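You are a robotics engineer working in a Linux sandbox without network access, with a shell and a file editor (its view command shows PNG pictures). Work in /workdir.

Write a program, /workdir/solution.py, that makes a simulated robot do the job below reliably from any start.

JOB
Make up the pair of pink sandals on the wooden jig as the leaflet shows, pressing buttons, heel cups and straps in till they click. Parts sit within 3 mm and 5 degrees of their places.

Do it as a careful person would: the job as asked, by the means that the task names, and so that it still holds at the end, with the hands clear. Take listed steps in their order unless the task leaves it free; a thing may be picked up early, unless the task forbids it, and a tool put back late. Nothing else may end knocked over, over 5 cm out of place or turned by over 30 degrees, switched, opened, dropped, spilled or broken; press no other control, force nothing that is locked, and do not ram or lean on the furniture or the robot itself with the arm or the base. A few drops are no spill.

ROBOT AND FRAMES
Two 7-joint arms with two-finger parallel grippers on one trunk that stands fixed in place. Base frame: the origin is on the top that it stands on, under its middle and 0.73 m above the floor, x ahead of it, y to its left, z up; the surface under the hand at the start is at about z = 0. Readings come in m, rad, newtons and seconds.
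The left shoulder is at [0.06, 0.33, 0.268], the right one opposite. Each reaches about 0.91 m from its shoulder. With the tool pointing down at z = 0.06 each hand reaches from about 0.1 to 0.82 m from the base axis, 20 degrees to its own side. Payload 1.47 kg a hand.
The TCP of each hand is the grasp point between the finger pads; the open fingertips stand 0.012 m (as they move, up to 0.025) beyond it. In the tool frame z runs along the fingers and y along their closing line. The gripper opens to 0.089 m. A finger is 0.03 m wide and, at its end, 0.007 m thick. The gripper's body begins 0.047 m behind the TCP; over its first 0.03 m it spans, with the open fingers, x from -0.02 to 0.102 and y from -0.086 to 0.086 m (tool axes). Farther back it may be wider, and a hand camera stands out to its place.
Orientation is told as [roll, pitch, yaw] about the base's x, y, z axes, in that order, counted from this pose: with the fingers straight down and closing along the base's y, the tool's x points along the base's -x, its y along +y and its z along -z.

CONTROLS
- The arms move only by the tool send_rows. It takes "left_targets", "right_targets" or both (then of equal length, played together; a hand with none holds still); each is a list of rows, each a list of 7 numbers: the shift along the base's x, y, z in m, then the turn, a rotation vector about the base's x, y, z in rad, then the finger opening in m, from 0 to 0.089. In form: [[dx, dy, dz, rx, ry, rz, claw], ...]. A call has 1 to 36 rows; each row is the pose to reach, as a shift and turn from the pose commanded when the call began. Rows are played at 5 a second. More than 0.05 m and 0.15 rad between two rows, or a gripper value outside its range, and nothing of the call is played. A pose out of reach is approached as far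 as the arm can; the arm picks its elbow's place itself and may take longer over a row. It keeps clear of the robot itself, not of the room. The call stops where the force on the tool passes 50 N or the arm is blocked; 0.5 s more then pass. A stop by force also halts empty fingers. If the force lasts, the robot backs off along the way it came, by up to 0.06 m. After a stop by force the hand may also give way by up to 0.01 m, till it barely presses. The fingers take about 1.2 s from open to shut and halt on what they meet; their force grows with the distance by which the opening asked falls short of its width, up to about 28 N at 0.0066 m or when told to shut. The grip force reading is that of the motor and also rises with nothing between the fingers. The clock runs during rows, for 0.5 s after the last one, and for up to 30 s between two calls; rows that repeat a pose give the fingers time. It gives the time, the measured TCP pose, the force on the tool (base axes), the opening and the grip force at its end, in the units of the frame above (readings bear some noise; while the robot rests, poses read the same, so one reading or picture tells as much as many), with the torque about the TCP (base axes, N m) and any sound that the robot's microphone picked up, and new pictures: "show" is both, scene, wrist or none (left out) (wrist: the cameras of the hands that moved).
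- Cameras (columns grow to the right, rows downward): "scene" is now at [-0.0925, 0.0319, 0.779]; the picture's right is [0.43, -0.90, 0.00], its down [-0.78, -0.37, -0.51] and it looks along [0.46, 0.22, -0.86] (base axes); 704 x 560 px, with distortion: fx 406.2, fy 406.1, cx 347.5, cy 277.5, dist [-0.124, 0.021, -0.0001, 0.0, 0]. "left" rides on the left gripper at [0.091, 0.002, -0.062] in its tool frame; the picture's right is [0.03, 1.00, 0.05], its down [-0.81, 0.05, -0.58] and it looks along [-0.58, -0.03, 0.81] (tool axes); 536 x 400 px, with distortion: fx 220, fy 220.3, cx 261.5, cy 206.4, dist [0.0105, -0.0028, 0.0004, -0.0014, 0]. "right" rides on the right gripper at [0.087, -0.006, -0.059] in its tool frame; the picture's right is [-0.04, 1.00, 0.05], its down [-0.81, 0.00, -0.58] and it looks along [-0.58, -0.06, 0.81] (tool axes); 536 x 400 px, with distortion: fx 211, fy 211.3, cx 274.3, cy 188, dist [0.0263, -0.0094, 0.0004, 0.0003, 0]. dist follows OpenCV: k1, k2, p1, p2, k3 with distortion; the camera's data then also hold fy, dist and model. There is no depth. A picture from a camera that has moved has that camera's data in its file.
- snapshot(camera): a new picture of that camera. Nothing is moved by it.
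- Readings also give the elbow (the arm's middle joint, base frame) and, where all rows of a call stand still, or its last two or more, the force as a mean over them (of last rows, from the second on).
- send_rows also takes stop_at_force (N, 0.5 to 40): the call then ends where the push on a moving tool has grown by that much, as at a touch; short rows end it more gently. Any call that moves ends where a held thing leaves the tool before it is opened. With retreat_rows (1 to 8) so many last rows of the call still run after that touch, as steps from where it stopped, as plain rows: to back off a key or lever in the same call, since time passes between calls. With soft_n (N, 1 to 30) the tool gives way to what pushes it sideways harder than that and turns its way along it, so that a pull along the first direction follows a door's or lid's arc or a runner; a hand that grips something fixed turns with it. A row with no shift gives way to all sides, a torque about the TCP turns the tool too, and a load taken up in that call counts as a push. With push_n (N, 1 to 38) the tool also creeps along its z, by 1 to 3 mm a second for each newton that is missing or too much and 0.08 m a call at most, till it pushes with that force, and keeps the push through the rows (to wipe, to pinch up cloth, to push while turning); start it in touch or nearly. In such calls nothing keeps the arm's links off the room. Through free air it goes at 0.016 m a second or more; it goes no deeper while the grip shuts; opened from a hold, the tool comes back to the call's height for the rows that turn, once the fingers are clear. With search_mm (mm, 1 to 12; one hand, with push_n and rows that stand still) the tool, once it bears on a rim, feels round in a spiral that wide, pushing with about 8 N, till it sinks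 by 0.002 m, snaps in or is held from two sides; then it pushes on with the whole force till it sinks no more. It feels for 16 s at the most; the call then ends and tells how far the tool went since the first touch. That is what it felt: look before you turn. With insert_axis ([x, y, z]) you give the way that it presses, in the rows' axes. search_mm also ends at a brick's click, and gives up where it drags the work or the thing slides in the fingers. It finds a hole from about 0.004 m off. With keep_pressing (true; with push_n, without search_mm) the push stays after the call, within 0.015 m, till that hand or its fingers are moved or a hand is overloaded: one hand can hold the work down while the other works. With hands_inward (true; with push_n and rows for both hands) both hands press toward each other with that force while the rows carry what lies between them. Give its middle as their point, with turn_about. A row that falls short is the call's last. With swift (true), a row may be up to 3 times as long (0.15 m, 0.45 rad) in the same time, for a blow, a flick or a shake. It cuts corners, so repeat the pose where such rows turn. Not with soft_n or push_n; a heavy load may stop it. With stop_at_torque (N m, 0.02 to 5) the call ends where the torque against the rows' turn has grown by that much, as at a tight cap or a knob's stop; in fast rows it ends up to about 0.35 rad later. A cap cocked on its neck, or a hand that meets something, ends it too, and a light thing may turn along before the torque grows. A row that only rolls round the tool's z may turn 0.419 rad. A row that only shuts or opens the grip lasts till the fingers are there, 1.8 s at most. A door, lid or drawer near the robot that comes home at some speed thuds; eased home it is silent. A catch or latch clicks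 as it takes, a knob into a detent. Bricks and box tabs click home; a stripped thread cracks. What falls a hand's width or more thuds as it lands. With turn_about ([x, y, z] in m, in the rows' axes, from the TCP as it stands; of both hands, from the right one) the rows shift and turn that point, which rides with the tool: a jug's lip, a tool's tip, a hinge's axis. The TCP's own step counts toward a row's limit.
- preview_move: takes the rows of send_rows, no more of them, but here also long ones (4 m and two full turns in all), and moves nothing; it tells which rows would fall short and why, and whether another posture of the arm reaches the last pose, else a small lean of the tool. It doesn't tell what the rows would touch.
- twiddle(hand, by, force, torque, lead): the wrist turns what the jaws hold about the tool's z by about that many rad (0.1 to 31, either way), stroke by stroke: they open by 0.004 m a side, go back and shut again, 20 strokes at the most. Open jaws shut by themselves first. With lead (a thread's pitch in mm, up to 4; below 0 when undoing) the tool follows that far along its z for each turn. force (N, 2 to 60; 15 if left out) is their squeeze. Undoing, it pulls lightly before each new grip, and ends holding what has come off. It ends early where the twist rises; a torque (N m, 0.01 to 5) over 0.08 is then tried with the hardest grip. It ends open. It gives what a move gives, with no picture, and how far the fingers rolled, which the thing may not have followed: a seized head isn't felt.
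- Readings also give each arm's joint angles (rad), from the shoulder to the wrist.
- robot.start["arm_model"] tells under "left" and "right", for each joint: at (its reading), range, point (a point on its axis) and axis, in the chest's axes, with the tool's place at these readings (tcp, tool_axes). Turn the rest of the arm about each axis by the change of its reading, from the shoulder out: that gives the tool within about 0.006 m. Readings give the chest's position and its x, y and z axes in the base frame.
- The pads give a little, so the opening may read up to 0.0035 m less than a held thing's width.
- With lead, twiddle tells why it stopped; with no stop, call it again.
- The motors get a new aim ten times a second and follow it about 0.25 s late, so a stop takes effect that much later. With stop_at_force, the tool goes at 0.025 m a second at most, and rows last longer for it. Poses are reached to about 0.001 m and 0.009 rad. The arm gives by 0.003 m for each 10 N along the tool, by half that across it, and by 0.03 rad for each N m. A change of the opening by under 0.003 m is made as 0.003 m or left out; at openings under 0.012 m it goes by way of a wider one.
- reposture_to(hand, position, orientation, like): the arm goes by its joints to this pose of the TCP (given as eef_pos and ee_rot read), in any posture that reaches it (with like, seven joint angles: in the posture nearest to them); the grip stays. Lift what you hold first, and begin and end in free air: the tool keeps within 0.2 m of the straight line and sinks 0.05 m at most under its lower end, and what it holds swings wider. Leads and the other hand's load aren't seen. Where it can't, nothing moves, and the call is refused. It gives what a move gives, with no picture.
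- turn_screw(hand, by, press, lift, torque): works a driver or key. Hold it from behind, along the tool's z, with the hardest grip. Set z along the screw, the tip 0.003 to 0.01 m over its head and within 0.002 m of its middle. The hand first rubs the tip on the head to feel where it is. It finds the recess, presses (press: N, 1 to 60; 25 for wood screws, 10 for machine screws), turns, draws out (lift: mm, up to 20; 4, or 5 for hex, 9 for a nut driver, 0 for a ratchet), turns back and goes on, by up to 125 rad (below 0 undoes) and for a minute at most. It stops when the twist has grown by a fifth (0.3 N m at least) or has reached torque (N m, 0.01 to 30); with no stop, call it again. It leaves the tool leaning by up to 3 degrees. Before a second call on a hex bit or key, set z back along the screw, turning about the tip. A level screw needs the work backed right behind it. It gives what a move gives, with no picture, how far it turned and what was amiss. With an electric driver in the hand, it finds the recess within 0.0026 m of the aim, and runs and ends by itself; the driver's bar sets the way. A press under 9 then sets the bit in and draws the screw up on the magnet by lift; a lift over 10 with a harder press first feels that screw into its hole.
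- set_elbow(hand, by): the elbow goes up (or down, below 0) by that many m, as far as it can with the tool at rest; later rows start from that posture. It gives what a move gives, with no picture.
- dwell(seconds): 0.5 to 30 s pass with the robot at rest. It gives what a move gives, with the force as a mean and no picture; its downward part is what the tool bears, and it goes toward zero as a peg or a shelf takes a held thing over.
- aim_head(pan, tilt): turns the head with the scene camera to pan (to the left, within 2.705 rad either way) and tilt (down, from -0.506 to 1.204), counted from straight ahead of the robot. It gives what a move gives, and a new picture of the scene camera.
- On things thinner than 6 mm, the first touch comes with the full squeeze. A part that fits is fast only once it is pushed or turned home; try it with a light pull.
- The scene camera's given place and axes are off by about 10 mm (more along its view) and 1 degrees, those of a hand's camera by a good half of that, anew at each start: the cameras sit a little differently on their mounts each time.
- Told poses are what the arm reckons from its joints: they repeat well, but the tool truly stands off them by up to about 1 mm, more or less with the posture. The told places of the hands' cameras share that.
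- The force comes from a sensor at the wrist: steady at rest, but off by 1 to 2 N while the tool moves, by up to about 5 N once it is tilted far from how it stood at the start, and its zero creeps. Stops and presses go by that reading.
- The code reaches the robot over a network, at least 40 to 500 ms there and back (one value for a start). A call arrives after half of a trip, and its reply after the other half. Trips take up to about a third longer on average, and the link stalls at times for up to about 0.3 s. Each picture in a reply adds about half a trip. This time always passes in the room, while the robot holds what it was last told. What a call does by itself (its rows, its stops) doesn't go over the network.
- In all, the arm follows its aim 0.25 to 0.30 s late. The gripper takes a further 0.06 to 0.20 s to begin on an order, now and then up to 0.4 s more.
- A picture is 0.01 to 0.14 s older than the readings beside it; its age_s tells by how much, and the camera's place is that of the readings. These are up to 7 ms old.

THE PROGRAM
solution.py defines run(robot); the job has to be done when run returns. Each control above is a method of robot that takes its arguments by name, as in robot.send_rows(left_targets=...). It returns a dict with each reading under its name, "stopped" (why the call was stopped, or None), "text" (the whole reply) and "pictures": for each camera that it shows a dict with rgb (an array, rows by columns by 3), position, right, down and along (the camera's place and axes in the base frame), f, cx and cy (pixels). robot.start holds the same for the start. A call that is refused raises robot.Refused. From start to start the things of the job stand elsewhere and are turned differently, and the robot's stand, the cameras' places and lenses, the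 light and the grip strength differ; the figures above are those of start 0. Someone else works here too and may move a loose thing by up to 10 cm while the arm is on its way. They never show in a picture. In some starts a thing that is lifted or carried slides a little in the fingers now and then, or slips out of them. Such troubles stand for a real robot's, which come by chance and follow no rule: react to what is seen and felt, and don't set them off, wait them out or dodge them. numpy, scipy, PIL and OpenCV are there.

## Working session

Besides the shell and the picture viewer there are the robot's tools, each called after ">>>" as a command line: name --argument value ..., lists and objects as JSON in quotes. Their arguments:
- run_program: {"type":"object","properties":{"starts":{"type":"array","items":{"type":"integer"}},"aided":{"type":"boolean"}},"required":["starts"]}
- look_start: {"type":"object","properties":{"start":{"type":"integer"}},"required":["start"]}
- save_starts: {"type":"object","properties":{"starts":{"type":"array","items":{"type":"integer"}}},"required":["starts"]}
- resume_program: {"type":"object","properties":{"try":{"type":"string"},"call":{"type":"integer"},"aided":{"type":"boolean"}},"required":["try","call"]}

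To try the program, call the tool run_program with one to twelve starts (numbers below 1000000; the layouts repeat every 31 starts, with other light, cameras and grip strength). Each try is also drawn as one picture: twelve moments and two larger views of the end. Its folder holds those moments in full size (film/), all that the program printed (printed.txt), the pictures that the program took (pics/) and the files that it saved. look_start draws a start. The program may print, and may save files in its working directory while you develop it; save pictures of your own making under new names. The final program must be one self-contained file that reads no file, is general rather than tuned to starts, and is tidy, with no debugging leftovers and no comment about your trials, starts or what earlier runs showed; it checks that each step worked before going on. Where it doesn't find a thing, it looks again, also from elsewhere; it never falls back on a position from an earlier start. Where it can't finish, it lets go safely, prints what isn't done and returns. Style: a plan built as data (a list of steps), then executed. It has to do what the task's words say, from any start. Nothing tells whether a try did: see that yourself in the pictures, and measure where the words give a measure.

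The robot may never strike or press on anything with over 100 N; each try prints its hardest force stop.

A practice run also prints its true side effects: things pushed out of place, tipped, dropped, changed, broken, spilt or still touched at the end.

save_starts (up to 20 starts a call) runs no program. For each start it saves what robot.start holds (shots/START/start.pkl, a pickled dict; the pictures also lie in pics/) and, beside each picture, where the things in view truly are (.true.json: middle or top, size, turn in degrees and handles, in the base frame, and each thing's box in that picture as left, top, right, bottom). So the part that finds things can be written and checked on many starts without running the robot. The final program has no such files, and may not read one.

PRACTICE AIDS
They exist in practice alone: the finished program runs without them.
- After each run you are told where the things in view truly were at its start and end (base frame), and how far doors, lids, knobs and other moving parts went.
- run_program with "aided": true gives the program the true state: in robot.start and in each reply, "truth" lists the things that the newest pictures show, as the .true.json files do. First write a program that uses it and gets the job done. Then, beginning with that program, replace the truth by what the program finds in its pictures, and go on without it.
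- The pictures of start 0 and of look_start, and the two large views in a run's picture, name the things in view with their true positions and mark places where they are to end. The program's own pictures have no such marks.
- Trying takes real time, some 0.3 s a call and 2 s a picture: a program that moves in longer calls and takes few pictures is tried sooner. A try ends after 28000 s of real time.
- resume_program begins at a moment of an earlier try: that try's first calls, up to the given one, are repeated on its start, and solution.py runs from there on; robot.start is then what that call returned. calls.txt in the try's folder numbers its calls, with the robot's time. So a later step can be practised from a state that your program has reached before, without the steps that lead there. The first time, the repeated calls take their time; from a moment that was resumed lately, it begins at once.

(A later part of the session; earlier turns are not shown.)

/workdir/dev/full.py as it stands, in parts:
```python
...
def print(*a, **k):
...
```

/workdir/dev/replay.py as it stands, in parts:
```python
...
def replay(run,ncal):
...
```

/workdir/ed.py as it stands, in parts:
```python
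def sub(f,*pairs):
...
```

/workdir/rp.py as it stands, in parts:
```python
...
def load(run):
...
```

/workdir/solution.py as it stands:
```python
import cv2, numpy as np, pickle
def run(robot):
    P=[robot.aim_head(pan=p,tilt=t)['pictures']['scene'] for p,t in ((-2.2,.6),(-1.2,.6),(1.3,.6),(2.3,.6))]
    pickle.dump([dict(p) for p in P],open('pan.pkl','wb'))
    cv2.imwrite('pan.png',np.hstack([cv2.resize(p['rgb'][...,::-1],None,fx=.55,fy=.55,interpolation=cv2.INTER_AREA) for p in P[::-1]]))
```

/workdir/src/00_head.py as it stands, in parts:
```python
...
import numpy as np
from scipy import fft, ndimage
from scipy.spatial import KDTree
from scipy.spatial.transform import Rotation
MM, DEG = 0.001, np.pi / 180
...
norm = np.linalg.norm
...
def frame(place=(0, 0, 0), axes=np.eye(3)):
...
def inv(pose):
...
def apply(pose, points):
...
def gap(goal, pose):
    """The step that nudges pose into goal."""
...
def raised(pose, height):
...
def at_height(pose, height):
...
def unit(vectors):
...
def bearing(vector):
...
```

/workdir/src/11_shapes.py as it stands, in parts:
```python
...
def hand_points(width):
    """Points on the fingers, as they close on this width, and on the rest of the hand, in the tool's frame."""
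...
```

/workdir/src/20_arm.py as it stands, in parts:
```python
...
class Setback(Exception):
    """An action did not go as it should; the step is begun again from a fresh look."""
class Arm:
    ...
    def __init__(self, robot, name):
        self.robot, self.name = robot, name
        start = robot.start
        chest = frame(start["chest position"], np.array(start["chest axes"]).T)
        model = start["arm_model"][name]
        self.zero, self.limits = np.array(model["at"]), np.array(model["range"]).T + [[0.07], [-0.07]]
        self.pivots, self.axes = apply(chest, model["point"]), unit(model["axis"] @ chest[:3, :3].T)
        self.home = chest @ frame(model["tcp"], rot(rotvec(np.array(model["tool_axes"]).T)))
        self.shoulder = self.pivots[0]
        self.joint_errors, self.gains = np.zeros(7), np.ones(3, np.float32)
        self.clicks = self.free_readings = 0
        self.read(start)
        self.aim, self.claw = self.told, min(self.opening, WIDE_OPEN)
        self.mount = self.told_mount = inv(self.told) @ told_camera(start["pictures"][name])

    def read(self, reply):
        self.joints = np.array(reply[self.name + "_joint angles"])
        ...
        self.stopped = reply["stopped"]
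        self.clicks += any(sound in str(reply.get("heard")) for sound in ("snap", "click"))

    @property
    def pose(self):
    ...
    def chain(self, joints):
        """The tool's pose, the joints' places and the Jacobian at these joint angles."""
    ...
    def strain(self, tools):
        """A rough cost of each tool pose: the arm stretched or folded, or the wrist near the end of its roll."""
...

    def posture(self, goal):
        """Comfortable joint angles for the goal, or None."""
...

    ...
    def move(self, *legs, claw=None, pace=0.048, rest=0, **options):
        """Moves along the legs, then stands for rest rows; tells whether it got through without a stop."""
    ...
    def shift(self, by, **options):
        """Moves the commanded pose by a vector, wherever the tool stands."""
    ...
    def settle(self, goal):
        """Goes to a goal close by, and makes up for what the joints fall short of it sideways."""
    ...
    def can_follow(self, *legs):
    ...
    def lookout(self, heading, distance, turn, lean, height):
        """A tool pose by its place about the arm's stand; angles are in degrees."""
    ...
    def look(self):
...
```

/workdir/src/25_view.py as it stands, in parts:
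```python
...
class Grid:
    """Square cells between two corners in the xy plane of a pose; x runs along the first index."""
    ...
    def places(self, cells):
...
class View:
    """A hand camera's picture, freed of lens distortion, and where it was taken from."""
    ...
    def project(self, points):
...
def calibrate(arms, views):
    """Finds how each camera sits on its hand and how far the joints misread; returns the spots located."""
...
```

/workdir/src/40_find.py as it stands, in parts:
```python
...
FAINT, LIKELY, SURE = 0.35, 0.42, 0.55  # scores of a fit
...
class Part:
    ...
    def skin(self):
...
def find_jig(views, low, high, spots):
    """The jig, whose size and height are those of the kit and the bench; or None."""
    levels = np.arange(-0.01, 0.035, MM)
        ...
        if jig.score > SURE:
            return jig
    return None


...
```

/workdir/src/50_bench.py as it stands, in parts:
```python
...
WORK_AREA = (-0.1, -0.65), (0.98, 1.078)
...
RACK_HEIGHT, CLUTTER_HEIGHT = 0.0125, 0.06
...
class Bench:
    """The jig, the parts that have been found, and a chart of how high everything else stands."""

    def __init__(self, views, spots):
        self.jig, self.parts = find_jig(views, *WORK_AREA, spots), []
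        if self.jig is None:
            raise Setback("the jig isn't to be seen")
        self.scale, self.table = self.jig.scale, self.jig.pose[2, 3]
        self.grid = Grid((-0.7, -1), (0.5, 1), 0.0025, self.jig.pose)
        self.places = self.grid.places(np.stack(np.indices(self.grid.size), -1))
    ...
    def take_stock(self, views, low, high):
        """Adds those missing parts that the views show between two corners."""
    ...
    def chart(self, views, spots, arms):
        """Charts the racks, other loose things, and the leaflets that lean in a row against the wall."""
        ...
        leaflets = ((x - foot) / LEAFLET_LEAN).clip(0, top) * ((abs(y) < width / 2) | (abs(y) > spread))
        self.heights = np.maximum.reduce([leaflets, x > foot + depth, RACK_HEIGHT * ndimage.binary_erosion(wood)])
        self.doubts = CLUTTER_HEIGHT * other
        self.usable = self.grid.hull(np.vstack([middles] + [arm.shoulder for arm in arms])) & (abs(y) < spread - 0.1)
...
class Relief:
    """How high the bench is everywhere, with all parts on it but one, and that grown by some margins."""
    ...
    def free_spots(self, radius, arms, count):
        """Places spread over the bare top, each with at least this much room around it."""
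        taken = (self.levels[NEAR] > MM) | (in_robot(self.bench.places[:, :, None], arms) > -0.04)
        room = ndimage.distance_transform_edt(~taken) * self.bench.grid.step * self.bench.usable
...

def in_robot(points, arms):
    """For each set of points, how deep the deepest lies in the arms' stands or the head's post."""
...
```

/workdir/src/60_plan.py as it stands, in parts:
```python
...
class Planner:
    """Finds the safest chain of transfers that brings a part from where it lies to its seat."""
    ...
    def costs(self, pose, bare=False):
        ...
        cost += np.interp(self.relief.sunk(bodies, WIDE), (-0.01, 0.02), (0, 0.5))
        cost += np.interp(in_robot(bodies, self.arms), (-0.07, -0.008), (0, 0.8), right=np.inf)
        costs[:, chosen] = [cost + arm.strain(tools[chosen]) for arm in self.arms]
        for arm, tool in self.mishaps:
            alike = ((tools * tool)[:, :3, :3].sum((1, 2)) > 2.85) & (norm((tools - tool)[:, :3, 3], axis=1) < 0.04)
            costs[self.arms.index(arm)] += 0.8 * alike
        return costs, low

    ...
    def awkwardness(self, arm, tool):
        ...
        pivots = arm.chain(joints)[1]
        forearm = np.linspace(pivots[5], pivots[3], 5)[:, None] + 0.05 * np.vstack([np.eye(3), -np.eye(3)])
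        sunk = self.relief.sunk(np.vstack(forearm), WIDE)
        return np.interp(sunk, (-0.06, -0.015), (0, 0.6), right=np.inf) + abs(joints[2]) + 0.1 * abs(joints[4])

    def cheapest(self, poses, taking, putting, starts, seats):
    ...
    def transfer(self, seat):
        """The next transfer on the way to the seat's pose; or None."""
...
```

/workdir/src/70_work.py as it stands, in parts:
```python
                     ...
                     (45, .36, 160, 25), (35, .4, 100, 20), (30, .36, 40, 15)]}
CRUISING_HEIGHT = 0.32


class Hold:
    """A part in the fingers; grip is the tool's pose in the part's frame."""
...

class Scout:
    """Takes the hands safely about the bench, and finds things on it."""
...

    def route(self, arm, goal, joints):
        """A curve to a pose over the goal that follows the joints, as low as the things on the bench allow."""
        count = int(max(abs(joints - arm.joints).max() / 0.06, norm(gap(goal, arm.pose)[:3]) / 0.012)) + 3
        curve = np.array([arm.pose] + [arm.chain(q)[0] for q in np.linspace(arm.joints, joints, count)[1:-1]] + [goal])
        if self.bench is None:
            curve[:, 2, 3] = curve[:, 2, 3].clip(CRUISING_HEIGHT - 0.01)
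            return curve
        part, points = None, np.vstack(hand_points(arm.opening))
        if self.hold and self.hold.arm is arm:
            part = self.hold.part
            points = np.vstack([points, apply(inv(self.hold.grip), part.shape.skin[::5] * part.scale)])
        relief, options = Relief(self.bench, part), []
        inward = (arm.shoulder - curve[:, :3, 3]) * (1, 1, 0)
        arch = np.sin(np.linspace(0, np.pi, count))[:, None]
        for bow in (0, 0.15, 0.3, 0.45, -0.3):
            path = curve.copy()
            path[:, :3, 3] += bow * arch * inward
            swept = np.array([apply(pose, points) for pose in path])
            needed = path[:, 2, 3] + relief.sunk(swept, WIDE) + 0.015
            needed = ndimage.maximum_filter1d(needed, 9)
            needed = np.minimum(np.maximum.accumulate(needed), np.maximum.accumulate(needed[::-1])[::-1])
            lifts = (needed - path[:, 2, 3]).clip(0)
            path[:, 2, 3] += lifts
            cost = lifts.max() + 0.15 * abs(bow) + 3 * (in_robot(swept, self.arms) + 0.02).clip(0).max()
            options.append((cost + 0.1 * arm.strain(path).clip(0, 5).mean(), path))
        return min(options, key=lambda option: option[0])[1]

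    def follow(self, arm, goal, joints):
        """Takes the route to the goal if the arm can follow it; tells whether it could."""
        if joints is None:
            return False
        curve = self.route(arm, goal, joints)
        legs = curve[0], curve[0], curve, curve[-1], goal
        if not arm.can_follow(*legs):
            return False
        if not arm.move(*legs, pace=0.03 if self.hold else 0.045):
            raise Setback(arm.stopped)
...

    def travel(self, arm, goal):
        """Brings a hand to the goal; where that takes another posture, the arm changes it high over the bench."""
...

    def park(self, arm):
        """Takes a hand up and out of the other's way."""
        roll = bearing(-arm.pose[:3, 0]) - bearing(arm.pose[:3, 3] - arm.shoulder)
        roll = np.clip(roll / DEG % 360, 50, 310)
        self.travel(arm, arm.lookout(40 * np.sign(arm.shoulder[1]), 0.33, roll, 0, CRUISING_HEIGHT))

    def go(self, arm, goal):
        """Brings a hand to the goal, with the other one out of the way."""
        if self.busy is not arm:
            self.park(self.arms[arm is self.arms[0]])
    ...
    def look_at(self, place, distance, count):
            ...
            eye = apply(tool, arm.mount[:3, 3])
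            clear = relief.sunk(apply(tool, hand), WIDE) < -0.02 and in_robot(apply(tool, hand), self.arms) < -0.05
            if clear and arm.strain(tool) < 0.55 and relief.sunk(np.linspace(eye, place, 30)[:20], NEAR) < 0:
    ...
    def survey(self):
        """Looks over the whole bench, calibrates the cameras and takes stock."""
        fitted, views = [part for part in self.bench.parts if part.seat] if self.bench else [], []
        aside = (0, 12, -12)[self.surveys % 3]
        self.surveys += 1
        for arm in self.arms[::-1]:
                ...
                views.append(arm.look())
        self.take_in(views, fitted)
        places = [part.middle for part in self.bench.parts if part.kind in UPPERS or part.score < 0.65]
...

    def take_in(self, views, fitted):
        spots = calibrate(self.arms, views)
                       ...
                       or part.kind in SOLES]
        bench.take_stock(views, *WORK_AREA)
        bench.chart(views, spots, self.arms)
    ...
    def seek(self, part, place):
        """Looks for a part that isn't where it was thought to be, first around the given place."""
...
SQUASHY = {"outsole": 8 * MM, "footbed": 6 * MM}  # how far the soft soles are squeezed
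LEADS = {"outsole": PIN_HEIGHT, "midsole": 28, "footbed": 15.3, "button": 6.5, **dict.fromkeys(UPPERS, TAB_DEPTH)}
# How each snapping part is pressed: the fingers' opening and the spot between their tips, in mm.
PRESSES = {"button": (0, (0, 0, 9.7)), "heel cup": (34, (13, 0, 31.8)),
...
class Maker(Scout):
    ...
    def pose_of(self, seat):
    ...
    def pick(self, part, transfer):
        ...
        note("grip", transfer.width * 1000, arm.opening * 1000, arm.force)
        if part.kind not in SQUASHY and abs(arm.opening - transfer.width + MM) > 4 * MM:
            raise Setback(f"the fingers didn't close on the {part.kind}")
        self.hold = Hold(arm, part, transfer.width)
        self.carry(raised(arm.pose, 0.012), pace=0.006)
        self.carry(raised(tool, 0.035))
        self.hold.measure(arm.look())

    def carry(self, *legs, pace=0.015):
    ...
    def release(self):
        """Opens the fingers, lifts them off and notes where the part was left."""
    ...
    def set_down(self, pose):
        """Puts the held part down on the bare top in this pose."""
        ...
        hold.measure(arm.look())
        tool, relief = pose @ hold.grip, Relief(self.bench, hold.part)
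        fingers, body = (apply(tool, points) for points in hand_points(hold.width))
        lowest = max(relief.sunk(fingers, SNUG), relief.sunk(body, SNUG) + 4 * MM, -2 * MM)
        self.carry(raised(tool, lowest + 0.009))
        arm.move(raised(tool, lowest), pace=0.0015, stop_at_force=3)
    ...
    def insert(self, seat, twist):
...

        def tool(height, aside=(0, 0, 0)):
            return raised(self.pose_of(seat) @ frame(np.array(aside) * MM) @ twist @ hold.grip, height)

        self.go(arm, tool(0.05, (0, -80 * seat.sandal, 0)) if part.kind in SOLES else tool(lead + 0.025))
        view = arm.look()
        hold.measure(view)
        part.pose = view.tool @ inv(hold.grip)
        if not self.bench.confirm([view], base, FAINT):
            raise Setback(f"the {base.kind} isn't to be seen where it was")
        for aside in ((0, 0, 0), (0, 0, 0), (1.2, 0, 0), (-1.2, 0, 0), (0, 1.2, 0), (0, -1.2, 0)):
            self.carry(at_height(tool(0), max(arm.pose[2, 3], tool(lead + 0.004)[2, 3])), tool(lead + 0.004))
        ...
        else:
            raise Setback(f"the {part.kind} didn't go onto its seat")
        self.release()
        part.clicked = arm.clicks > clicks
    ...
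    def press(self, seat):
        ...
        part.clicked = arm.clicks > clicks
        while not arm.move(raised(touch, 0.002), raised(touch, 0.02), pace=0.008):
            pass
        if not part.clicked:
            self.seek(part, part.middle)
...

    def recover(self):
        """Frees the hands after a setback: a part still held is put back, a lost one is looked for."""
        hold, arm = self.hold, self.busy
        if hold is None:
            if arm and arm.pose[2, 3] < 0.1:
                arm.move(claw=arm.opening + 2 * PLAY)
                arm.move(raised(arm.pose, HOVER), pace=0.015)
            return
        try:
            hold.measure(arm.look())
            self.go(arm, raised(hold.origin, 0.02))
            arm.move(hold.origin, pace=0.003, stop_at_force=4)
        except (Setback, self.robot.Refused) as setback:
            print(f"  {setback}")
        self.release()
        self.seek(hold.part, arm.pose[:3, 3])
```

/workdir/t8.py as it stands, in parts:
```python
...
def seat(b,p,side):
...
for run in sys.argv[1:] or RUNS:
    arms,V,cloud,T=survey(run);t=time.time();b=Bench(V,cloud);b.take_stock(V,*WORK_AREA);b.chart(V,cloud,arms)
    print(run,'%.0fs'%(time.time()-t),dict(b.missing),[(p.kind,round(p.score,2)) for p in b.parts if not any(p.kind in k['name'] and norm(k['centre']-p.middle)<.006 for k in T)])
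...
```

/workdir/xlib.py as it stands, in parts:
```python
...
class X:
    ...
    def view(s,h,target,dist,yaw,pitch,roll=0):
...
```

View /workdir/v/a.png

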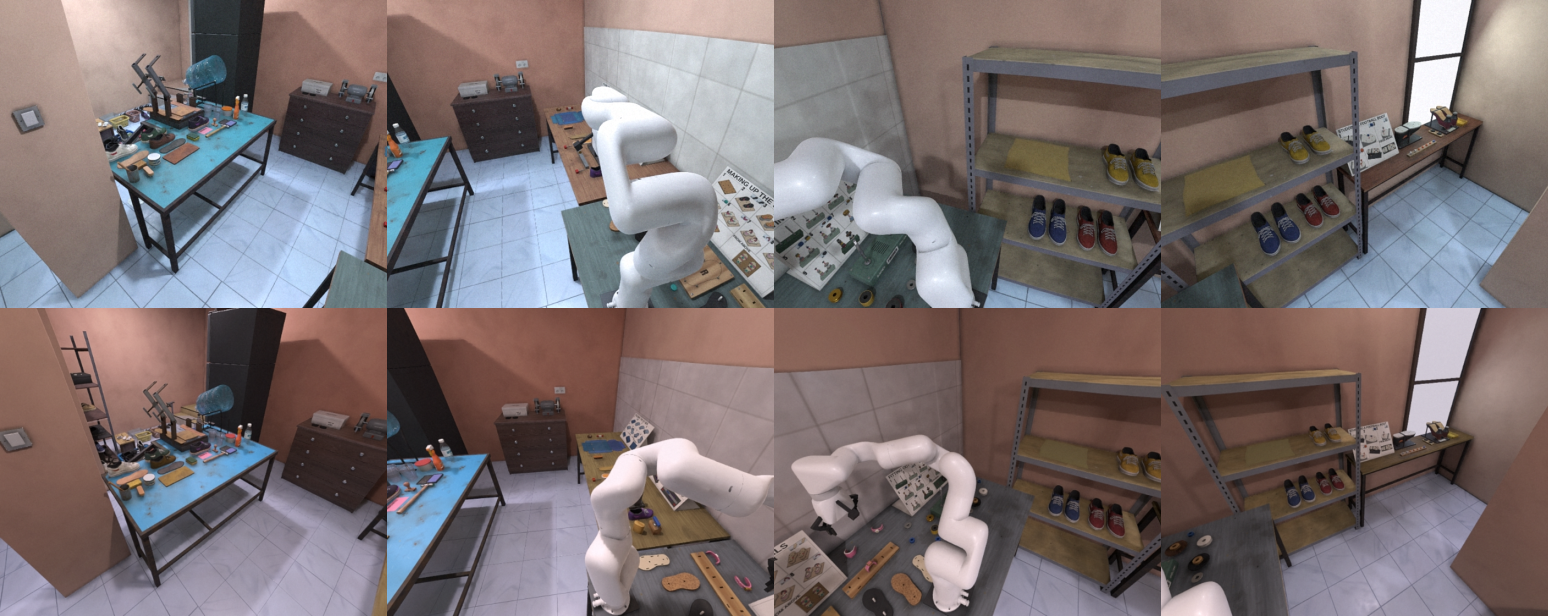

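```bash
cd /workdir
ls runs/014_start34 | head; cat > dev/again.py <<'E'
import pickle,os,sys,time,numpy as np
from rp import load
np.set_printoptions(suppress=True,precision=2,linewidth=200)
class Done(BaseException): pass
class Fake:
    class Refused(Exception): pass
    def __init__(s,run,upto=1e9): s.R=load(run);s.start=s.R[0][2];s.i=0;s.n=0;s.upto=upto;s.truth=None
    def __getattr__(s,name):
        def call(**kw):
            s.i+=1
            if s.i>=len(s.R) or s.n>=s.upto: raise Done
            nm,_,r=s.R[s.i]
            if nm!=name: print('DIVERGED at',s.n,nm,name);raise Done
            if isinstance(r,str): raise s.Refused(r)
            s.n+=1
            if r.get('pictures'): s.truth=r.get('truth')
            return r
        return call
def again(run,hook=None,upto=1e9,src=None):
    """replays; returns (globals, maker, fake)"""
    s=open(src or f'runs/{run}/solution.py').read().split('\n\nimport pickle, time, traceback')[0]
    g=sys.modules['__main__'].__dict__;keep=g.get('note');exec(s,g);g['note']=keep or (lambda *a,**k:None);F=Fake(run,upto);M=[]
    init=g['Maker'].__init__
    def i2(self,r): init(self,r);M.append(self)
    g['Maker'].__init__=i2
    if hook: hook(F)
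    try: g['run'](F)
    except Done: pass
    return M[0],F
E
export OMP_NUM_THREADS=1; python build.py dev/rec.py dev/full.py; for s in 34 56; do [ -f runs/014_start$s/solution.py ] || cp solution.py runs/014_start$s/; done
cat > t9.py <<'E'
exec(open('dev/again.py').read())
import copy,io,contextlib
D=[]
for name in sys.argv[2:]:
    def hook(F):
        m=Hold.measure
        def m2(self,view):
            if not hasattr(self,'g0'): self.g0=self.grip
            v=copy.copy(view);v.arm=None
            D.append(dict(run=name,n=F.n,view=v,kind=self.part.kind,side=self.part.side,scale=self.part.scale,g0=self.g0,opening=self.arm.opening,width=self.width,truth=F.truth))
            return m(self,view)
        Hold.measure=m2
    with contextlib.redirect_stdout(io.StringIO()): mk,F=again(name,hook,170 if '56' in name else 915)
    print(name,F.n,len(D))
pickle.dump(D,open(sys.argv[1],'wb'))
E
time python t9.py v/held.pkl 014_start34 014_start56
```

```text
calls.txt
film
film.png
log.txt
pics
printed.txt
rec.pkl
solution.py
1764 lines
names ok True
014_start34 915 76
014_start56 170 86Traceback (most recent call last):
  File "/workdir/t9.py", line 15, in <module>
    pickle.dump(D,open(sys.argv[1],'wb'))
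    ~~~~~~~~~~~^^^^^^^^^^^^^^^^^^^^^^^^^^
_pickle.PicklingError: Can't pickle <class '__main__.View'>: it's not the same object as __main__.View

real	1m48.667s
user	1m50.573s
sys	0m3.293s
```

```bash
cd /workdir && export OMP_NUM_THREADS=1; sed -i 's/v=copy.copy(view);v.arm=None/v=dict(view.__dict__,arm=None)/' t9.py; (python t9.py v/held1.pkl 014_start34 & python t9.py v/held2.pkl 014_start56; wait); cat > t10.py <<'E'
exec(open('dev/replay.py').read())
for f in sys.argv[1:]:
  for d in pickle.load(open(f,'rb')):
    v=View.__new__(View);v.__dict__=d['view'];sh=SHAPES[d['kind'],d['side']];spin=.02*(d['kind']!='button')
    sc=d['scale']*np.r_[1,d['opening']/d['width'] if d['kind'] in SQUASHY and d['width']>.02 else 1,1];P=v.tool@inv(d['g0']);A=v.tool[:3,:3]
    t=Fit([v],sh,P,sc,(.00003,.001,.00003,.01,.0005,spin,0),axes=A)
    F=[Fit([v],sh,v.tool@frame(np.array(s)*MM)@inv(d['g0']),sc,(.003,.001,.001,.02,.05,spin,0),axes=A) for s in ((0,0,0),(6,0,0),(-6,0,0),(0,0,5),(12,0,0),(-12,0,0))]
    b=max(F,key=lambda f:f.score);px=np.median(norm(v.project(apply(b.pose,sh.skin*sc))-v.project(apply(t.pose,sh.skin*sc)),axis=1))
    if d['kind'] in UPPERS or px>.8 or t.score<.5: print(d['n'],d['kind'][:4],'%.2f %.2f %.1fpx'%(t.score,b.score,px),(gap(inv(v.tool)@b.pose,inv(d['g0']))*1000)[[0,2,4]].round(1),end=' | ')
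E
python t10.py v/held1.pkl v/held2.pkl | sed 's/  */ /g'
```

```text
014_start56 170 10
014_start34 915 76
104 outs 0.26 0.41 8.7px [-0.9 7.9 69.3] | 134 outs 0.49 0.67 1.0px [0.4 0.3 0.7] | 137 outs 0.52 0.80 1.0px [0.4 0.4 1.8] | 139 outs 0.47 0.70 1.0px [0.5 0.3 2.3] | 160 outs 0.27 0.31 0.6px [ -0.2 -0.1 -12.2] | 161 outs 0.27 0.30 0.9px [ -0.6 0.5 -18.8] | 188 outs 0.13 0.18 2.3px [ -1.5 0.2 -11.1] | 191 outs 0.15 0.16 4.4px [ -1.5 -1. -24.9] | 209 outs 0.41 0.66 1.7px [-0.4 1.2 -3.2] | 212 outs 0.34 0.69 1.7px [-0.3 1.2 -3.1] | 214 outs 0.38 0.69 1.4px [-0.3 1.1 -1.6] | 232 mids 0.55 0.91 1.5px [ 0.7 0.1 -0.8] | 235 mids 0.56 0.85 1.2px [ 0.7 -0. -0.4] | 237 mids 0.43 0.62 1.3px [ 0.6 0.2 -0.5] | 260 mids 0.49 0.62 0.7px [0.2 0.2 1.3] | 278 foot 0.36 0.78 2.5px [ 0.9 0.7 -1.2] | 281 foot 0.38 0.86 2.6px [ 0.9 0.7 -1.6] | 283 foot 0.35 0.84 2.6px [ 0.9 0.7 -1.2] | 301 foot 0.55 0.92 1.5px [ 0.4 0.7 -3.4] | 304 foot 0.40 0.71 1.5px [ 0.4 0.7 -3.6] | 306 foot 0.20 0.78 7.1px [ 2.6 1.5 -26.5] | 327 butt 0.30 0.79 1.6px [ -3.2 4.6 -16.8] | 350 butt 0.32 0.93 1.0px [ 0.4 0.3 11.2] | 409 butt 0.33 0.95 1.0px [-0.1 0.8 -2.2] | 492 butt 0.19 0.93 1.3px [0.7 0.2 8.7] | 495 butt 0.11 0.88 1.4px [ 0.7 0.4 16.9] | 497 butt 0.07 0.88 2.0px [1. 0.3 4.6] | 529 butt 0.47 0.97 0.9px [ 1.1 -0.5 2.6] | 532 butt 0.35 0.94 1.2px [ 0.6 0.1 -5.6] | 557 butt 0.33 0.89 1.1px [0.5 0.2 4.8] | 586 heel 0.45 0.79 4.3px [-1.8 4.4 11.1] | 589 heel 0.42 0.78 1.4px [ 0.7 0.2 11.2] | 591 heel 0.46 0.78 1.2px [ 0.7 0.2 10.5] | 631 heel 0.44 0.75 0.7px [ 1.5 -0.9 21.7] | 634 heel 0.45 0.73 0.9px [ 1.3 -0.5 25.4] | 652 heel 0.45 0.61 1.5px [-0.9 1.2 -1. ] | 655 heel 0.58 0.60 0.7px [-0.4 0.1 31.2] | 657 heel 0.54 0.56 0.7px [-0.4 0.1 34.4] | 661 heel 0.57 0.58 1.2px [-1.1 0.3 45.2] | 668 heel 0.54 0.57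 1.6px [-1.5 0.4 56.5] | 675 heel 0.53 0.55 1.3px [-1.2 0.3 47. ] | 709 buck 0.43 0.76 1.9px [ 0.6 0.5 -7.5] | 712 buck 0.21 0.63 8.2px [ -8. 0.6 -159.1] | 730 buck 0.60 0.75 0.8px [ 0.5 0.1 -3.3] | 733 buck 0.32 0.35 0.3px [ -0.6 0.5 -19.2] | 734 buck 0.31 0.35 0.9px [ 0.1 0.4 -7.1] | 763 buck 0.49 0.69 0.7px [ 0.3 -0. -7.6] | 766 buck 0.37 0.65 2.6px [ -3. 0.3 -68.7] | 786 buck 0.55 0.74 1.3px [ 1.4 -0.2 -9.1] | 789 buck 0.32 0.33 1.2px [ 1.1 -0.1 -1.3] | 807 buck 0.53 0.71 0.8px [-0. 0.4 -0.7] | 810 buck 0.42 0.60 0.7px [ -0.8 0.6 -16.3] | 812 buck 0.49 0.63 0.6px [ -0.4 0.3 -17.6] | 841 buck 0.61 0.78 0.6px [ 0.1 0.3 -7.4] | 844 buck 0.33 0.37 0.5px [ -0.8 0.7 -27.1] | 862 buck 0.50 0.71 1.0px [0.1 0.4 0.5] | 865 buck 0.43 0.60 1.1px [ -0.2 0.5 -11.2] | 867 buck 0.45 0.62 0.7px [ -0.7 0.4 -20.1] | 871 buck 0.43 0.63 0.7px [ -0.7 0.5 -20.5] | 875 buck 0.43 0.63 0.9px [ -0.1 0.3 -13.5] | 879 buck 0.44 0.64 0.9px [ -0.3 0.4 -14.4] | 910 flow 0.22 0.53 3.5px [-1.2 4.1 62.1] | 913 flow 0.21 0.53 2.2px [0.4 0.9 0.1] | 137 outs 0.48 0.76 1.0px [-0.3 -0.3 9.3] | 140 outs 0.40 0.61 1.2px [-0.6 -0.2 5.6] | 142 outs 0.44 0.68 1.1px [-0.5 -0.2 7.5] | 160 mids 0.47 0.90 1.0px [-0.4 0.2 -9.9] | 163 mids 0.38 0.52 0.8px [-0.4 0.1 -4.7] | 165 mids 0.19 0.26 0.9px [-0.4 0.1 -6. ] | 166 mids 0.19 0.27 0.9px [-0.4 0.1 -6.3] | 
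```

```bash
cd /workdir && export OMP_NUM_THREADS=1; sed -i 's/(.00003,.001,.00003,.01,.0005,spin,0)/(.0003,.001,.00015,.01,.002,spin,0)/; s/if d\[.kind.\] in UPPERS or px>.8 or t.score<.5: print(\(.*\)inv(v.tool)@b.pose\(.*\)/if d["kind"] in UPPERS or b.score-t.score>.06: print(\1inv(v.tool)@t.pose\2/' t10.py; python t10.py v/held1.pkl v/held2.pkl | sed 's/  */ /g'
```

```text
104 outs 0.27 0.41 8.5px [-0.1 0. -0.4] | 209 outs 0.51 0.66 1.0px [-0.5 0.6 -2.6] | 212 outs 0.57 0.69 0.9px [-0.4 0.7 0.1] | 214 outs 0.59 0.69 0.7px [-0.4 0.6 0.6] | 306 foot 0.38 0.78 4.4px [1.1 0.2 0.2] | 324 butt 0.73 0.89 0.3px [ 0.2 0. -0.1] | 327 butt 0.58 0.79 1.2px [ 0.3 0.1 -0.1] | 345 butt 0.77 0.95 0.3px [ 0.2 0.1 -0. ] | 348 butt 0.65 0.93 0.5px [0.2 0. 0. ] | 350 butt 0.76 0.93 0.4px [0.3 0.1 0. ] | 386 butt 0.88 0.95 0.2px [0.1 0. 0. ] | 404 butt 0.76 0.93 0.3px [0.1 0. 0. ] | 407 butt 0.69 0.95 0.4px [0.2 0.1 0.1] | 409 butt 0.82 0.95 0.3px [ 0.4 0.1 -0. ] | 469 butt 0.56 0.64 0.3px [ 0.1 0. -0.1] | 492 butt 0.65 0.93 0.6px [ 0.4 0.1 -0. ] | 495 butt 0.45 0.88 0.7px [ 0.4 0.1 -0.1] | 497 butt 0.19 0.88 1.2px [ 0.3 0.1 -0.1] | 529 butt 0.85 0.97 0.3px [ 0.3 0.1 -0.1] | 532 butt 0.81 0.94 0.4px [ 0.4 0.1 -0.1] | 552 butt 0.85 0.93 0.2px [0.2 0. 0. ] | 555 butt 0.86 0.94 0.3px [ 0.3 0.1 -0. ] | 557 butt 0.73 0.89 0.5px [ 0.4 0.1 -0. ] | 586 heel 0.70 0.79 3.7px [ 0.4 0.1 -0.2] | 589 heel 0.69 0.78 0.5px [0.5 0. 0.6] | 591 heel 0.70 0.78 0.6px [0.4 0. 0.3] | 631 heel 0.48 0.75 0.8px [0.3 0. 0.5] | 634 heel 0.47 0.73 0.6px [0.3 0. 0.4] | 652 heel 0.48 0.61 1.2px [0.1 0.1 0.1] | 655 heel 0.58 0.60 0.7px [0.1 0. 0.2] | 657 heel 0.55 0.56 0.8px [ 0. -0. 0.1] | 661 heel 0.57 0.58 1.3px [0.1 0. 0.1] | 668 heel 0.55 0.57 1.7px [ 0. -0. 0.1] | 675 heel 0.53 0.55 1.3px [ 0. -0. 0.1] | 709 buck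 0.70 0.76 0.2px [ 0.8 0.2 -1.6] | 712 buck 0.35 0.63 7.0px [-0.6 -0.1 1. ] | 730 buck 0.74 0.75 0.1px [ 0.3 0.1 -0.1] | 733 buck 0.34 0.35 0.3px [ 0.1 0.1 -0.1] | 734 buck 0.33 0.35 0.5px [ 0.1 0.1 -0.1] | 763 buck 0.68 0.69 0.1px [ 0.4 0.1 -0.7] | 766 buck 0.38 0.65 2.6px [-0.1 0. -0.1] | 786 buck 0.69 0.74 0.5px [ 0.4 0.2 -0.3] | 789 buck 0.34 0.33 0.8px [ 0.2 0.1 -0.2] | 807 buck 0.69 0.71 0.2px [ 0.3 0.2 -0.5] | 810 buck 0.58 0.60 0.5px [ 0.4 0.2 -0.9] | 812 buck 0.62 0.63 0.4px [ 0.3 0.2 -0.8] | 841 buck 0.76 0.78 0.1px [ 0.3 0.2 -0.2] | 844 buck 0.33 0.37 0.4px [ 0.1 0.1 -0.1] | 862 buck 0.68 0.71 0.2px [ 0.3 0.2 -0.5] | 865 buck 0.58 0.60 0.4px [ 0.4 0.2 -0.9] | 867 buck 0.60 0.62 0.6px [ 0.4 0.2 -0.8] | 871 buck 0.60 0.63 0.6px [ 0.4 0.2 -0.8] | 875 buck 0.61 0.63 0.3px [ 0.4 0.2 -0.9] | 879 buck 0.60 0.64 0.4px [ 0.3 0.2 -0.8] | 910 flow 0.41 0.53 2.4px [ 0.8 0.3 -1.2] | 913 flow 0.42 0.53 1.7px [ 0.8 0.3 -1.2] | 137 outs 0.69 0.76 0.4px [-0.5 -0.2 2.3] | 160 mids 0.83 0.90 0.4px [-0.4 0.2 -3.8] | 
```

```bash
cd /workdir && python - <<'E'
from ed import sub
sub('src/00_head.py','from scipy import fft, ndimage\n','from scipy import fft, ndimage, sparse\n')
sub('src/20_arm.py','''        self.clicks = self.free_readings = 0
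''','''        self.clicks = self.losses = self.free_readings = 0
''','''("snap", "click"))
''','''("snap", "click"))
        self.losses += "left the tool" in str(self.stopped)
''','''    def posture(self, goal):''','''    def intrusion(self, points):
        """For each set of points on this hand, how deep the deepest lies in the head's post or an arm's stand."""
        other_arm = self.shoulder[:2] * (1, -1), np.interp(points[..., 2], (0.1, 0.18), (0.065, 0.125))
        posts = (self.shoulder[:2], 0.065), ((0, 0), 0.06), other_arm
        return np.max([(radius - norm(points[..., :2] - place, axis=-1)).max(-1) for place, radius in posts], 0)

    def posture(self, goal):''')
s=open('src/50_bench.py').read();s=s[:s.index('def in_robot')];open('src/50_bench.py','w').write(s)
sub('src/50_bench.py','''        taken = (self.levels[NEAR] > MM) | (in_robot(self.bench.places[:, :, None], arms) > -0.04)''',
'''        taken = (self.levels[NEAR] > MM) | (arms[0].intrusion(self.bench.places[:, :, None]) > -0.04)''',
'''    def __init__(self, views, spots):
        self.jig, self.parts = find_jig(views, *WORK_AREA, spots), []
        if self.jig is None:
            raise Setback("the jig isn't to be seen")
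        self.scale, self.table = self.jig.scale, self.jig.pose[2, 3]
''','''    def __init__(self, jig, parts):
        self.jig, self.parts = jig, parts
        self.scale, self.table = jig.scale, jig.pose[2, 3]
''','''        self.heights = np.maximum.reduce([leaflets, x > foot + depth, RACK_HEIGHT * ndimage.binary_erosion(wood)])
''','''        walls = (x > foot + depth) | (abs(y) > abs(y).max() - 0.01)
        self.heights = np.maximum.reduce([leaflets, walls, RACK_HEIGHT * ndimage.binary_erosion(wood)])
''','Grid((-0.7, -1), (0.5, 1), 0.0025','Grid((-0.7, -1.1), (0.5, 1.1), 0.0025')
sub('src/40_find.py','''of the kit and the bench; or None."""''','''of the kit and the bench."""''','''            return jig
    return None
''','''            return jig
    raise Setback("the jig isn't to be seen")
''')
sub('src/60_plan.py','''        cost += np.interp(in_robot(bodies, self.arms), (-0.07, -0.008), (0, 0.8), right=np.inf)
        costs[:, chosen] = [cost + arm.strain(tools[chosen]) for arm in self.arms]
        for arm, tool in self.mishaps:
            alike = ((tools * tool)[:, :3, :3].sum((1, 2)) > 2.85) & (norm((tools - tool)[:, :3, 3], axis=1) < 0.04)
            costs[self.arms.index(arm)] += 0.8 * alike
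''','''        for number, arm in enumerate(self.arms):
            cramp = np.interp(arm.intrusion(bodies), (-0.07, -0.008), (0, 0.8), right=np.inf)
            costs[number, chosen] = cost + cramp + arm.strain(tools[chosen])
        for arm, tool in self.mishaps:
            near, alike = norm((tools - tool)[:, :3, 3], axis=1) < 0.04, (tools * tool)[:, :3, :3].sum((1, 2)) > 2.85
            costs[self.arms.index(arm)] += near * (0.25 + 0.6 * alike)
''','''        forearm = np.linspace(pivots[5], pivots[3], 5)[:, None] + 0.05 * np.vstack([np.eye(3), -np.eye(3)])
        sunk = self.relief.sunk(np.vstack(forearm), WIDE)
        return np.interp(sunk, (-0.06, -0.015), (0, 0.6), right=np.inf) + abs(joints[2]) + 0.1 * abs(joints[4])
''','''        forearm = np.vstack(np.linspace(pivots[5], pivots[3], 7)[:, None] + 0.05 * np.array([X, Y, Z, -X, -Y, -Z]))
        return (np.interp(self.relief.sunk(forearm, WIDE), (-0.06, -0.015), (0, 0.6), right=np.inf)
                + np.interp(norm(forearm[:, :2], axis=1).min(), (0.04, 0.08), (0.6, 0), np.inf)
                + abs(joints[2]) + 0.1 * abs(joints[4]))
''')
s=open('src/70_work.py').read()
def cut(a,b,new):
    global s
    i=s.index(a);j=s.index(b,i) if b else len(s);s=s[:i]+new+s[j:]
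cut('class Hold:','class Scout:','''def cheapest_path(costs, first, last):
    """The cheapest chain of neighbouring cells from one cell of an array to another."""
    cells = np.argwhere(np.ones_like(costs))
    a, b = KDTree(cells).query_pairs(1.8, output_type="ndarray").T
    steps = norm(cells[a] - cells[b], axis=1) * (costs.flat[a] + costs.flat[b])
    first, *path = (np.ravel_multi_index(cell, costs.shape) for cell in (first, last))
    before = sparse.csgraph.dijkstra(sparse.csr_matrix((steps, (a, b)), (costs.size,) * 2), False, first, True)[1]
    while path[-1] != first:
        path.append(before[path[-1]])
    return tuple(cells[path[::-1]].T)


class Hold:
    """A part in the fingers; grip is the tool's pose in the part's frame."""

    def __init__(self, arm, part, width):
        self.arm, self.part, self.width = arm, part, width
        self.origin, self.losses = part.pose, arm.losses
        self.grip = self.anchor = inv(part.pose) @ arm.pose

    @property
    def kept(self):
        """Whether the fingers, as far as they can feel, still hold the part."""
        filled = self.part.kind in SQUASHY or abs(self.arm.opening - self.width + MM) < 4 * MM
        return filled and self.arm.losses == self.losses

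    def measure(self, view):
        """Finds in the hand's picture how the part sits in the fingers, where it may have slid."""
        def fit(slide, slack):
            guess = view.tool @ frame(np.array(slide) * MM) @ inv(self.anchor)
            return Fit([view], part.shape, guess, scale, (*slack, 0.02 * (part.kind != "button"), 0),
                       axes=view.tool[:3, :3])

        part = self.part
        squash = 1 - self.arm.opening / self.width if part.kind in SQUASHY else 0
        scale = part.scale * (1 - squash * self.anchor[:3, 1] ** 2)
        steady = fit((0, 0, 0), (.0007, .001, .0004, .01, .004))
        slid = max((fit(slide, (.003, .001, .002, .02, .08)) for slide in SLIDES), key=lambda fit: fit.score)
        moved = gap(slid.pose, steady.pose)
        note("held", part.kind, steady.score, slid.score, gap(inv(view.tool) @ steady.pose, inv(self.anchor)) * 1000)
        if slid.score > max(steady.score + 0.12, FAINT) and norm(moved[:3]) + 0.02 * norm(moved[3:]) > 2 * MM:
            note("! slid", part.kind, steady.score, slid.score, gap(inv(view.tool) @ slid.pose, inv(self.anchor)) * 1000)
            self.anchor, steady = inv(slid.pose) @ view.tool, slid
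        self.grip, part.pose = inv(steady.pose) @ view.tool, steady.pose
        self.arm.losses += part.kind in SQUASHY and steady.score < FAINT
        if not self.kept:
            raise Setback(f"the {part.kind} has left the fingers")

    def overhang(self, relief, pose):
        """How far over this pose the part has to stay for the hand to keep off what lies under it."""
        fingers, body = (apply(pose @ self.grip, points) for points in hand_points(self.width))
        return max(relief.sunk(fingers, SNUG), relief.sunk(body, SNUG) + 4 * MM)


''')
s=s.replace('CRUISING_HEIGHT = 0.32\n','CRUISING_HEIGHT = 0.32\nSLIDES = (0, 0, 0), (6, 0, 0), (-6, 0, 0), (0, 0, 6), (12, 0, 0), (-12, 0, 0)  # first guesses, in mm along the tool\'s axes\n')
cut('    def route(','    def travel(','''    def route(self, arm, goal, joints):
        """Legs to the goal: the way of the joints, drawn in and lifted as the things on the bench demand."""
        count = int(max(abs(joints - arm.joints).max() / 0.08, norm(gap(goal, arm.pose)[:3]) / 0.016)) + 3
        curve = np.array([arm.pose] + [arm.chain(q)[0] for q in np.linspace(arm.joints, joints, count)[1:-1]] + [goal])
        if self.bench is None:
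            curve[:, 2, 3] = curve[:, 2, 3].clip(CRUISING_HEIGHT - 0.01)
            return [curve]
        part, points = None, np.vstack(hand_points(arm.opening) + hand_points(arm.claw))
        if self.hold:
            part = self.hold.part
            points = np.vstack([points, apply(inv(self.hold.grip), part.shape.skin[::5] * part.scale)])
        pulls, lifts = np.arange(-6, 16) * 0.016, np.arange(20) * 0.016
        poses = np.tile(curve[:, None, None], (1, len(pulls), len(lifts), 1, 1))
        inward = unit((arm.shoulder - poses[..., :3, 3] + 0.1 * poses[..., :3, 2]) * (1, 1, 0))
        poses[..., :3, 3] += inward * pulls[:, None, None] + Z * lifts[:, None]
        swept = points @ poses[:, :, 0, :3, :3].swapaxes(2, 3) + poses[:, :, :1, :3, 3]
        relief = Relief(self.bench, part)
        wide, near = (relief.sunk(swept, margin)[..., None] - lifts for margin in (WIDE, NEAR))
        costs = np.interp(wide, (-0.035, -0.012, 0.02), (1, 4, 12)) + np.interp(near, (-0.008, 0, 0.1), (0, 100, 900))
        costs += np.interp(arm.intrusion(swept), (-0.05, -0.008, 0.01), (0, 3, 200))[..., None]
        costs += (4 * arm.strain(poses)).clip(0, 300)
        path = cheapest_path(costs, (0, 6, 0), (count - 1, 6, 0))
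        return np.split(poses[path], np.flatnonzero(wide[path][:-1] > -0.015) + 1)

    def follow(self, arm, goal, joints):
        """Takes the route to the goal if the arm can follow it; tells whether it could."""
        if joints is None:
            return False
        legs = self.route(arm, goal, joints)
        if not arm.can_follow(*legs):
            return False
        if not arm.move(*legs, pace=0.03 if self.hold else 0.045):
            raise Setback(arm.stopped)
        return True

''')
cut('    def park(','    def go(','''    def park(self, arm):
        """Takes a hand up and aside, but no farther from the jig than the other hand needs."""
        side = np.sign(arm.shoulder[1])
        aside = 0.75 - side * (arm.shoulder - self.bench.jig.middle)[1] if self.bench else 0
        roll = (bearing(-arm.pose[:3, 0]) - bearing(arm.pose[:3, 3] - arm.shoulder)) / DEG % 360
        heading = side * np.interp(aside, (0, 0.26), (0, 45))
        self.travel(arm, arm.lookout(heading, 0.36, np.clip(roll, 50, 310), 0, CRUISING_HEIGHT))

''')
s=s.replace('''        fitted, views = [part for part in self.bench.parts if part.seat] if self.bench else [], []
        aside = (0, 12, -12)[self.surveys % 3]
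''','''        views, aside = [], (0, 12, -12)[self.surveys % 3]
''').replace('self.take_in(views, fitted)','self.take_in(views)')
cut('    def take_in(','        bench.take_stock(views, *WORK','''    def take_in(self, views):
        spots = calibrate(self.arms, views)
        fitted = [part for part in self.bench.parts if part.seat] if self.bench else []
        bench = Bench(self.bench.jig if fitted else find_jig(views, *WORK_AREA, spots), fitted)
''')
cut('''        if part.kind not in SQUASHY and abs(arm.opening - transfer.width''','        self.carry(raised(arm.pose, 0.012)','''        hold = Hold(arm, part, transfer.width)
        if not hold.kept:
            raise Setback(f"the fingers didn't close on the {part.kind}")
        self.hold = hold
''')
cut('        tool, relief = pose @ hold.grip','        self.carry(raised(tool, lowest','''        tool, lowest = pose @ hold.grip, max(hold.overhang(Relief(self.bench, hold.part), pose), -2 * MM)
''')
s=s.replace('''        part.pose = view.tool @ inv(hold.grip)
''','')
cut('        for aside in ((0, 0, 0), (0, 0, 0)','        else:\n            raise Setback(f"the {part.kind} didn\'t go','''        relief = Relief(self.bench, part)
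        for aside in FEELERS:
            self.carry(at_height(tool(0), max(arm.pose[2, 3], tool(lead + 0.004)[2, 3])), tool(lead + 0.004))
            hold.measure(arm.look())
            lowest = max(depth, hold.overhang(relief, self.pose_of(seat) @ twist))
            if lowest > lead - 3.5 * MM:
                raise Setback(f"the {part.kind} has slid too deep between the fingers")
            arm.settle(tool(lead + 0.002, aside))
            arm.shift(Z * (tool(lowest)[2, 3] - arm.pose[2, 3]), pace=0.003, stop_at_force=7)
            note("in" if arm.pose[2, 3] < tool(lowest + 2.2 * MM)[2, 3] else "! in", part.kind, lowest * 1000, gap(arm.pose, tool(0)) * 1000, arm.force)
            if arm.pose[2, 3] < tool(lowest + 2.2 * MM)[2, 3] or not hold.kept:
                break
''')
s=s.replace('def tool(height, aside=(0, 0, 0)):','def tool(height, aside=(0, 0)):').replace('frame(np.array(aside) * MM) @ twist','frame(np.r_[aside, 0] * MM) @ twist').replace('(0, -80 * seat.sandal, 0)','(0, -80 * seat.sandal)')
s=s.replace('# How each snapping part','# The offsets, in mm, at which a part is offered to its seat till it goes in.\nFEELERS = (0, 0), (-0.9, 0), (0.9, 0), (0, 0.9), (0, -0.9), (-2, 0), (2, 0)\n# How each snapping part')
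s=s.replace('''        while not arm.move(raised(touch, 0.002), raised(touch, 0.02), pace=0.008):
            pass
''','''        if not arm.move(raised(touch, 0.002), raised(touch, 0.02), pace=0.008):
            arm.move(raised(touch, 0.02), pace=0.008)
''')
cut('    def recover(',None,'''    def recover(self):
        """Frees the hands after a setback: a part still held is put back, a lost one is looked for."""
        hold, arm = self.hold, self.busy
        if hold is None:
            if arm and arm.pose[2, 3] < 0.07:
                arm.move(claw=max(arm.claw, arm.opening + 2 * PLAY * (arm.claw < arm.opening - 2 * MM)))
                arm.move(raised(arm.pose, 0.05), pace=0.015)
            return
        try:
            if hold.kept:
                self.set_down(hold.origin)
        finally:
            if self.hold:
                if hold.kept:
                    arm.move(at_height(arm.pose, self.bench.table + 0.03), pace=0.004, stop_at_force=3)
                self.release()
                self.seek(hold.part, hold.part.middle)


''')
open('src/70_work.py','w').write(s)
E
sed -i 's/b=Bench(V,cloud)/b=Bench(find_jig(V,*WORK_AREA,cloud),[])/' t8.py
export OMP_NUM_THREADS=1; python build.py dev/rec.py dev/full.py
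cat > t11.py <<'E'
# offline route test
exec(open('dev/data.py').read())
def note(*a,**k):pass
arms,V,cloud,T=survey('013_start34');b=Bench(find_jig(V,*WORK_AREA,cloud),[]);b.take_stock(V,*WORK_AREA);b.chart(V,cloud,arms)
s=Scout.__new__(Scout);s.arms,s.bench,s.hold=arms,b,None
for p in b.parts:
  if p.kind in UPPERS:
    m=Planner(b,arms,p,[]).transfer(b.jig.pose@frame((0,.06,.044)));a=m.arm
    A,B=raised(m.pose@m.grip,.035),raised(m.target@m.grip,.035)
    a.joints=a.posture(A);a.told=A;a.opening=a.claw=m.width;p.pose=raised(m.pose,.035);s.hold=Hold(a,p,m.width);t=time.time()
    L=s.route(a,B,a.posture(B));P=np.vstack(L);p.pose=m.pose
    print(p.kind,'%.2fs'%(time.time()-t),len(L),len(P),(P[::len(P)//5,:3,3]*100).round().astype(int).tolist(),a.strain(P).max().round(2))
E
python t11.py
```

```text
1797 lines
UNDEFINED {'in_robot'}
buckle strap 0.07s 1 17 [[52, 81, 6], [48, 78, 8], [45, 76, 8], [42, 73, 8], [38, 70, 8], [34, 66, 7]] 0.23
heel cup 0.09s 4 30 [[59, 14, 7], [52, 21, 14], [48, 29, 17], [43, 36, 18], [43, 43, 12]] 0.0
flower strap 0.06s 2 17 [[56, 72, 6], [53, 73, 8], [49, 73, 8], [44, 72, 8], [40, 70, 8], [36, 69, 7]] 0.0
flower strap 0.13s 1 47 [[63, 6, 6], [54, 20, 17], [51, 33, 17], [45, 44, 17], [37, 53, 17], [34, 64, 7]] 0.0
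buckle strap 0.14s 1 44 [[19, 14, 6], [28, 18, 10], [34, 26, 11], [39, 37, 11], [39, 50, 12], [35, 63, 11]] 0.0
heel cup 0.05s 1 12 [[45, 61, 7], [44, 58, 8], [43, 56, 9], [42, 53, 9], [41, 51, 10], [39, 48, 10]] 0.42
```

```bash
cd /workdir && sed -i 's/in_robot(apply(tool, hand), self.arms) < -0.05/arm.intrusion(apply(tool, hand)) < -0.04/' src/70_work.py && export OMP_NUM_THREADS=1; python build.py dev/rec.py dev/full.py
```

```text
1797 lines
names ok True
```

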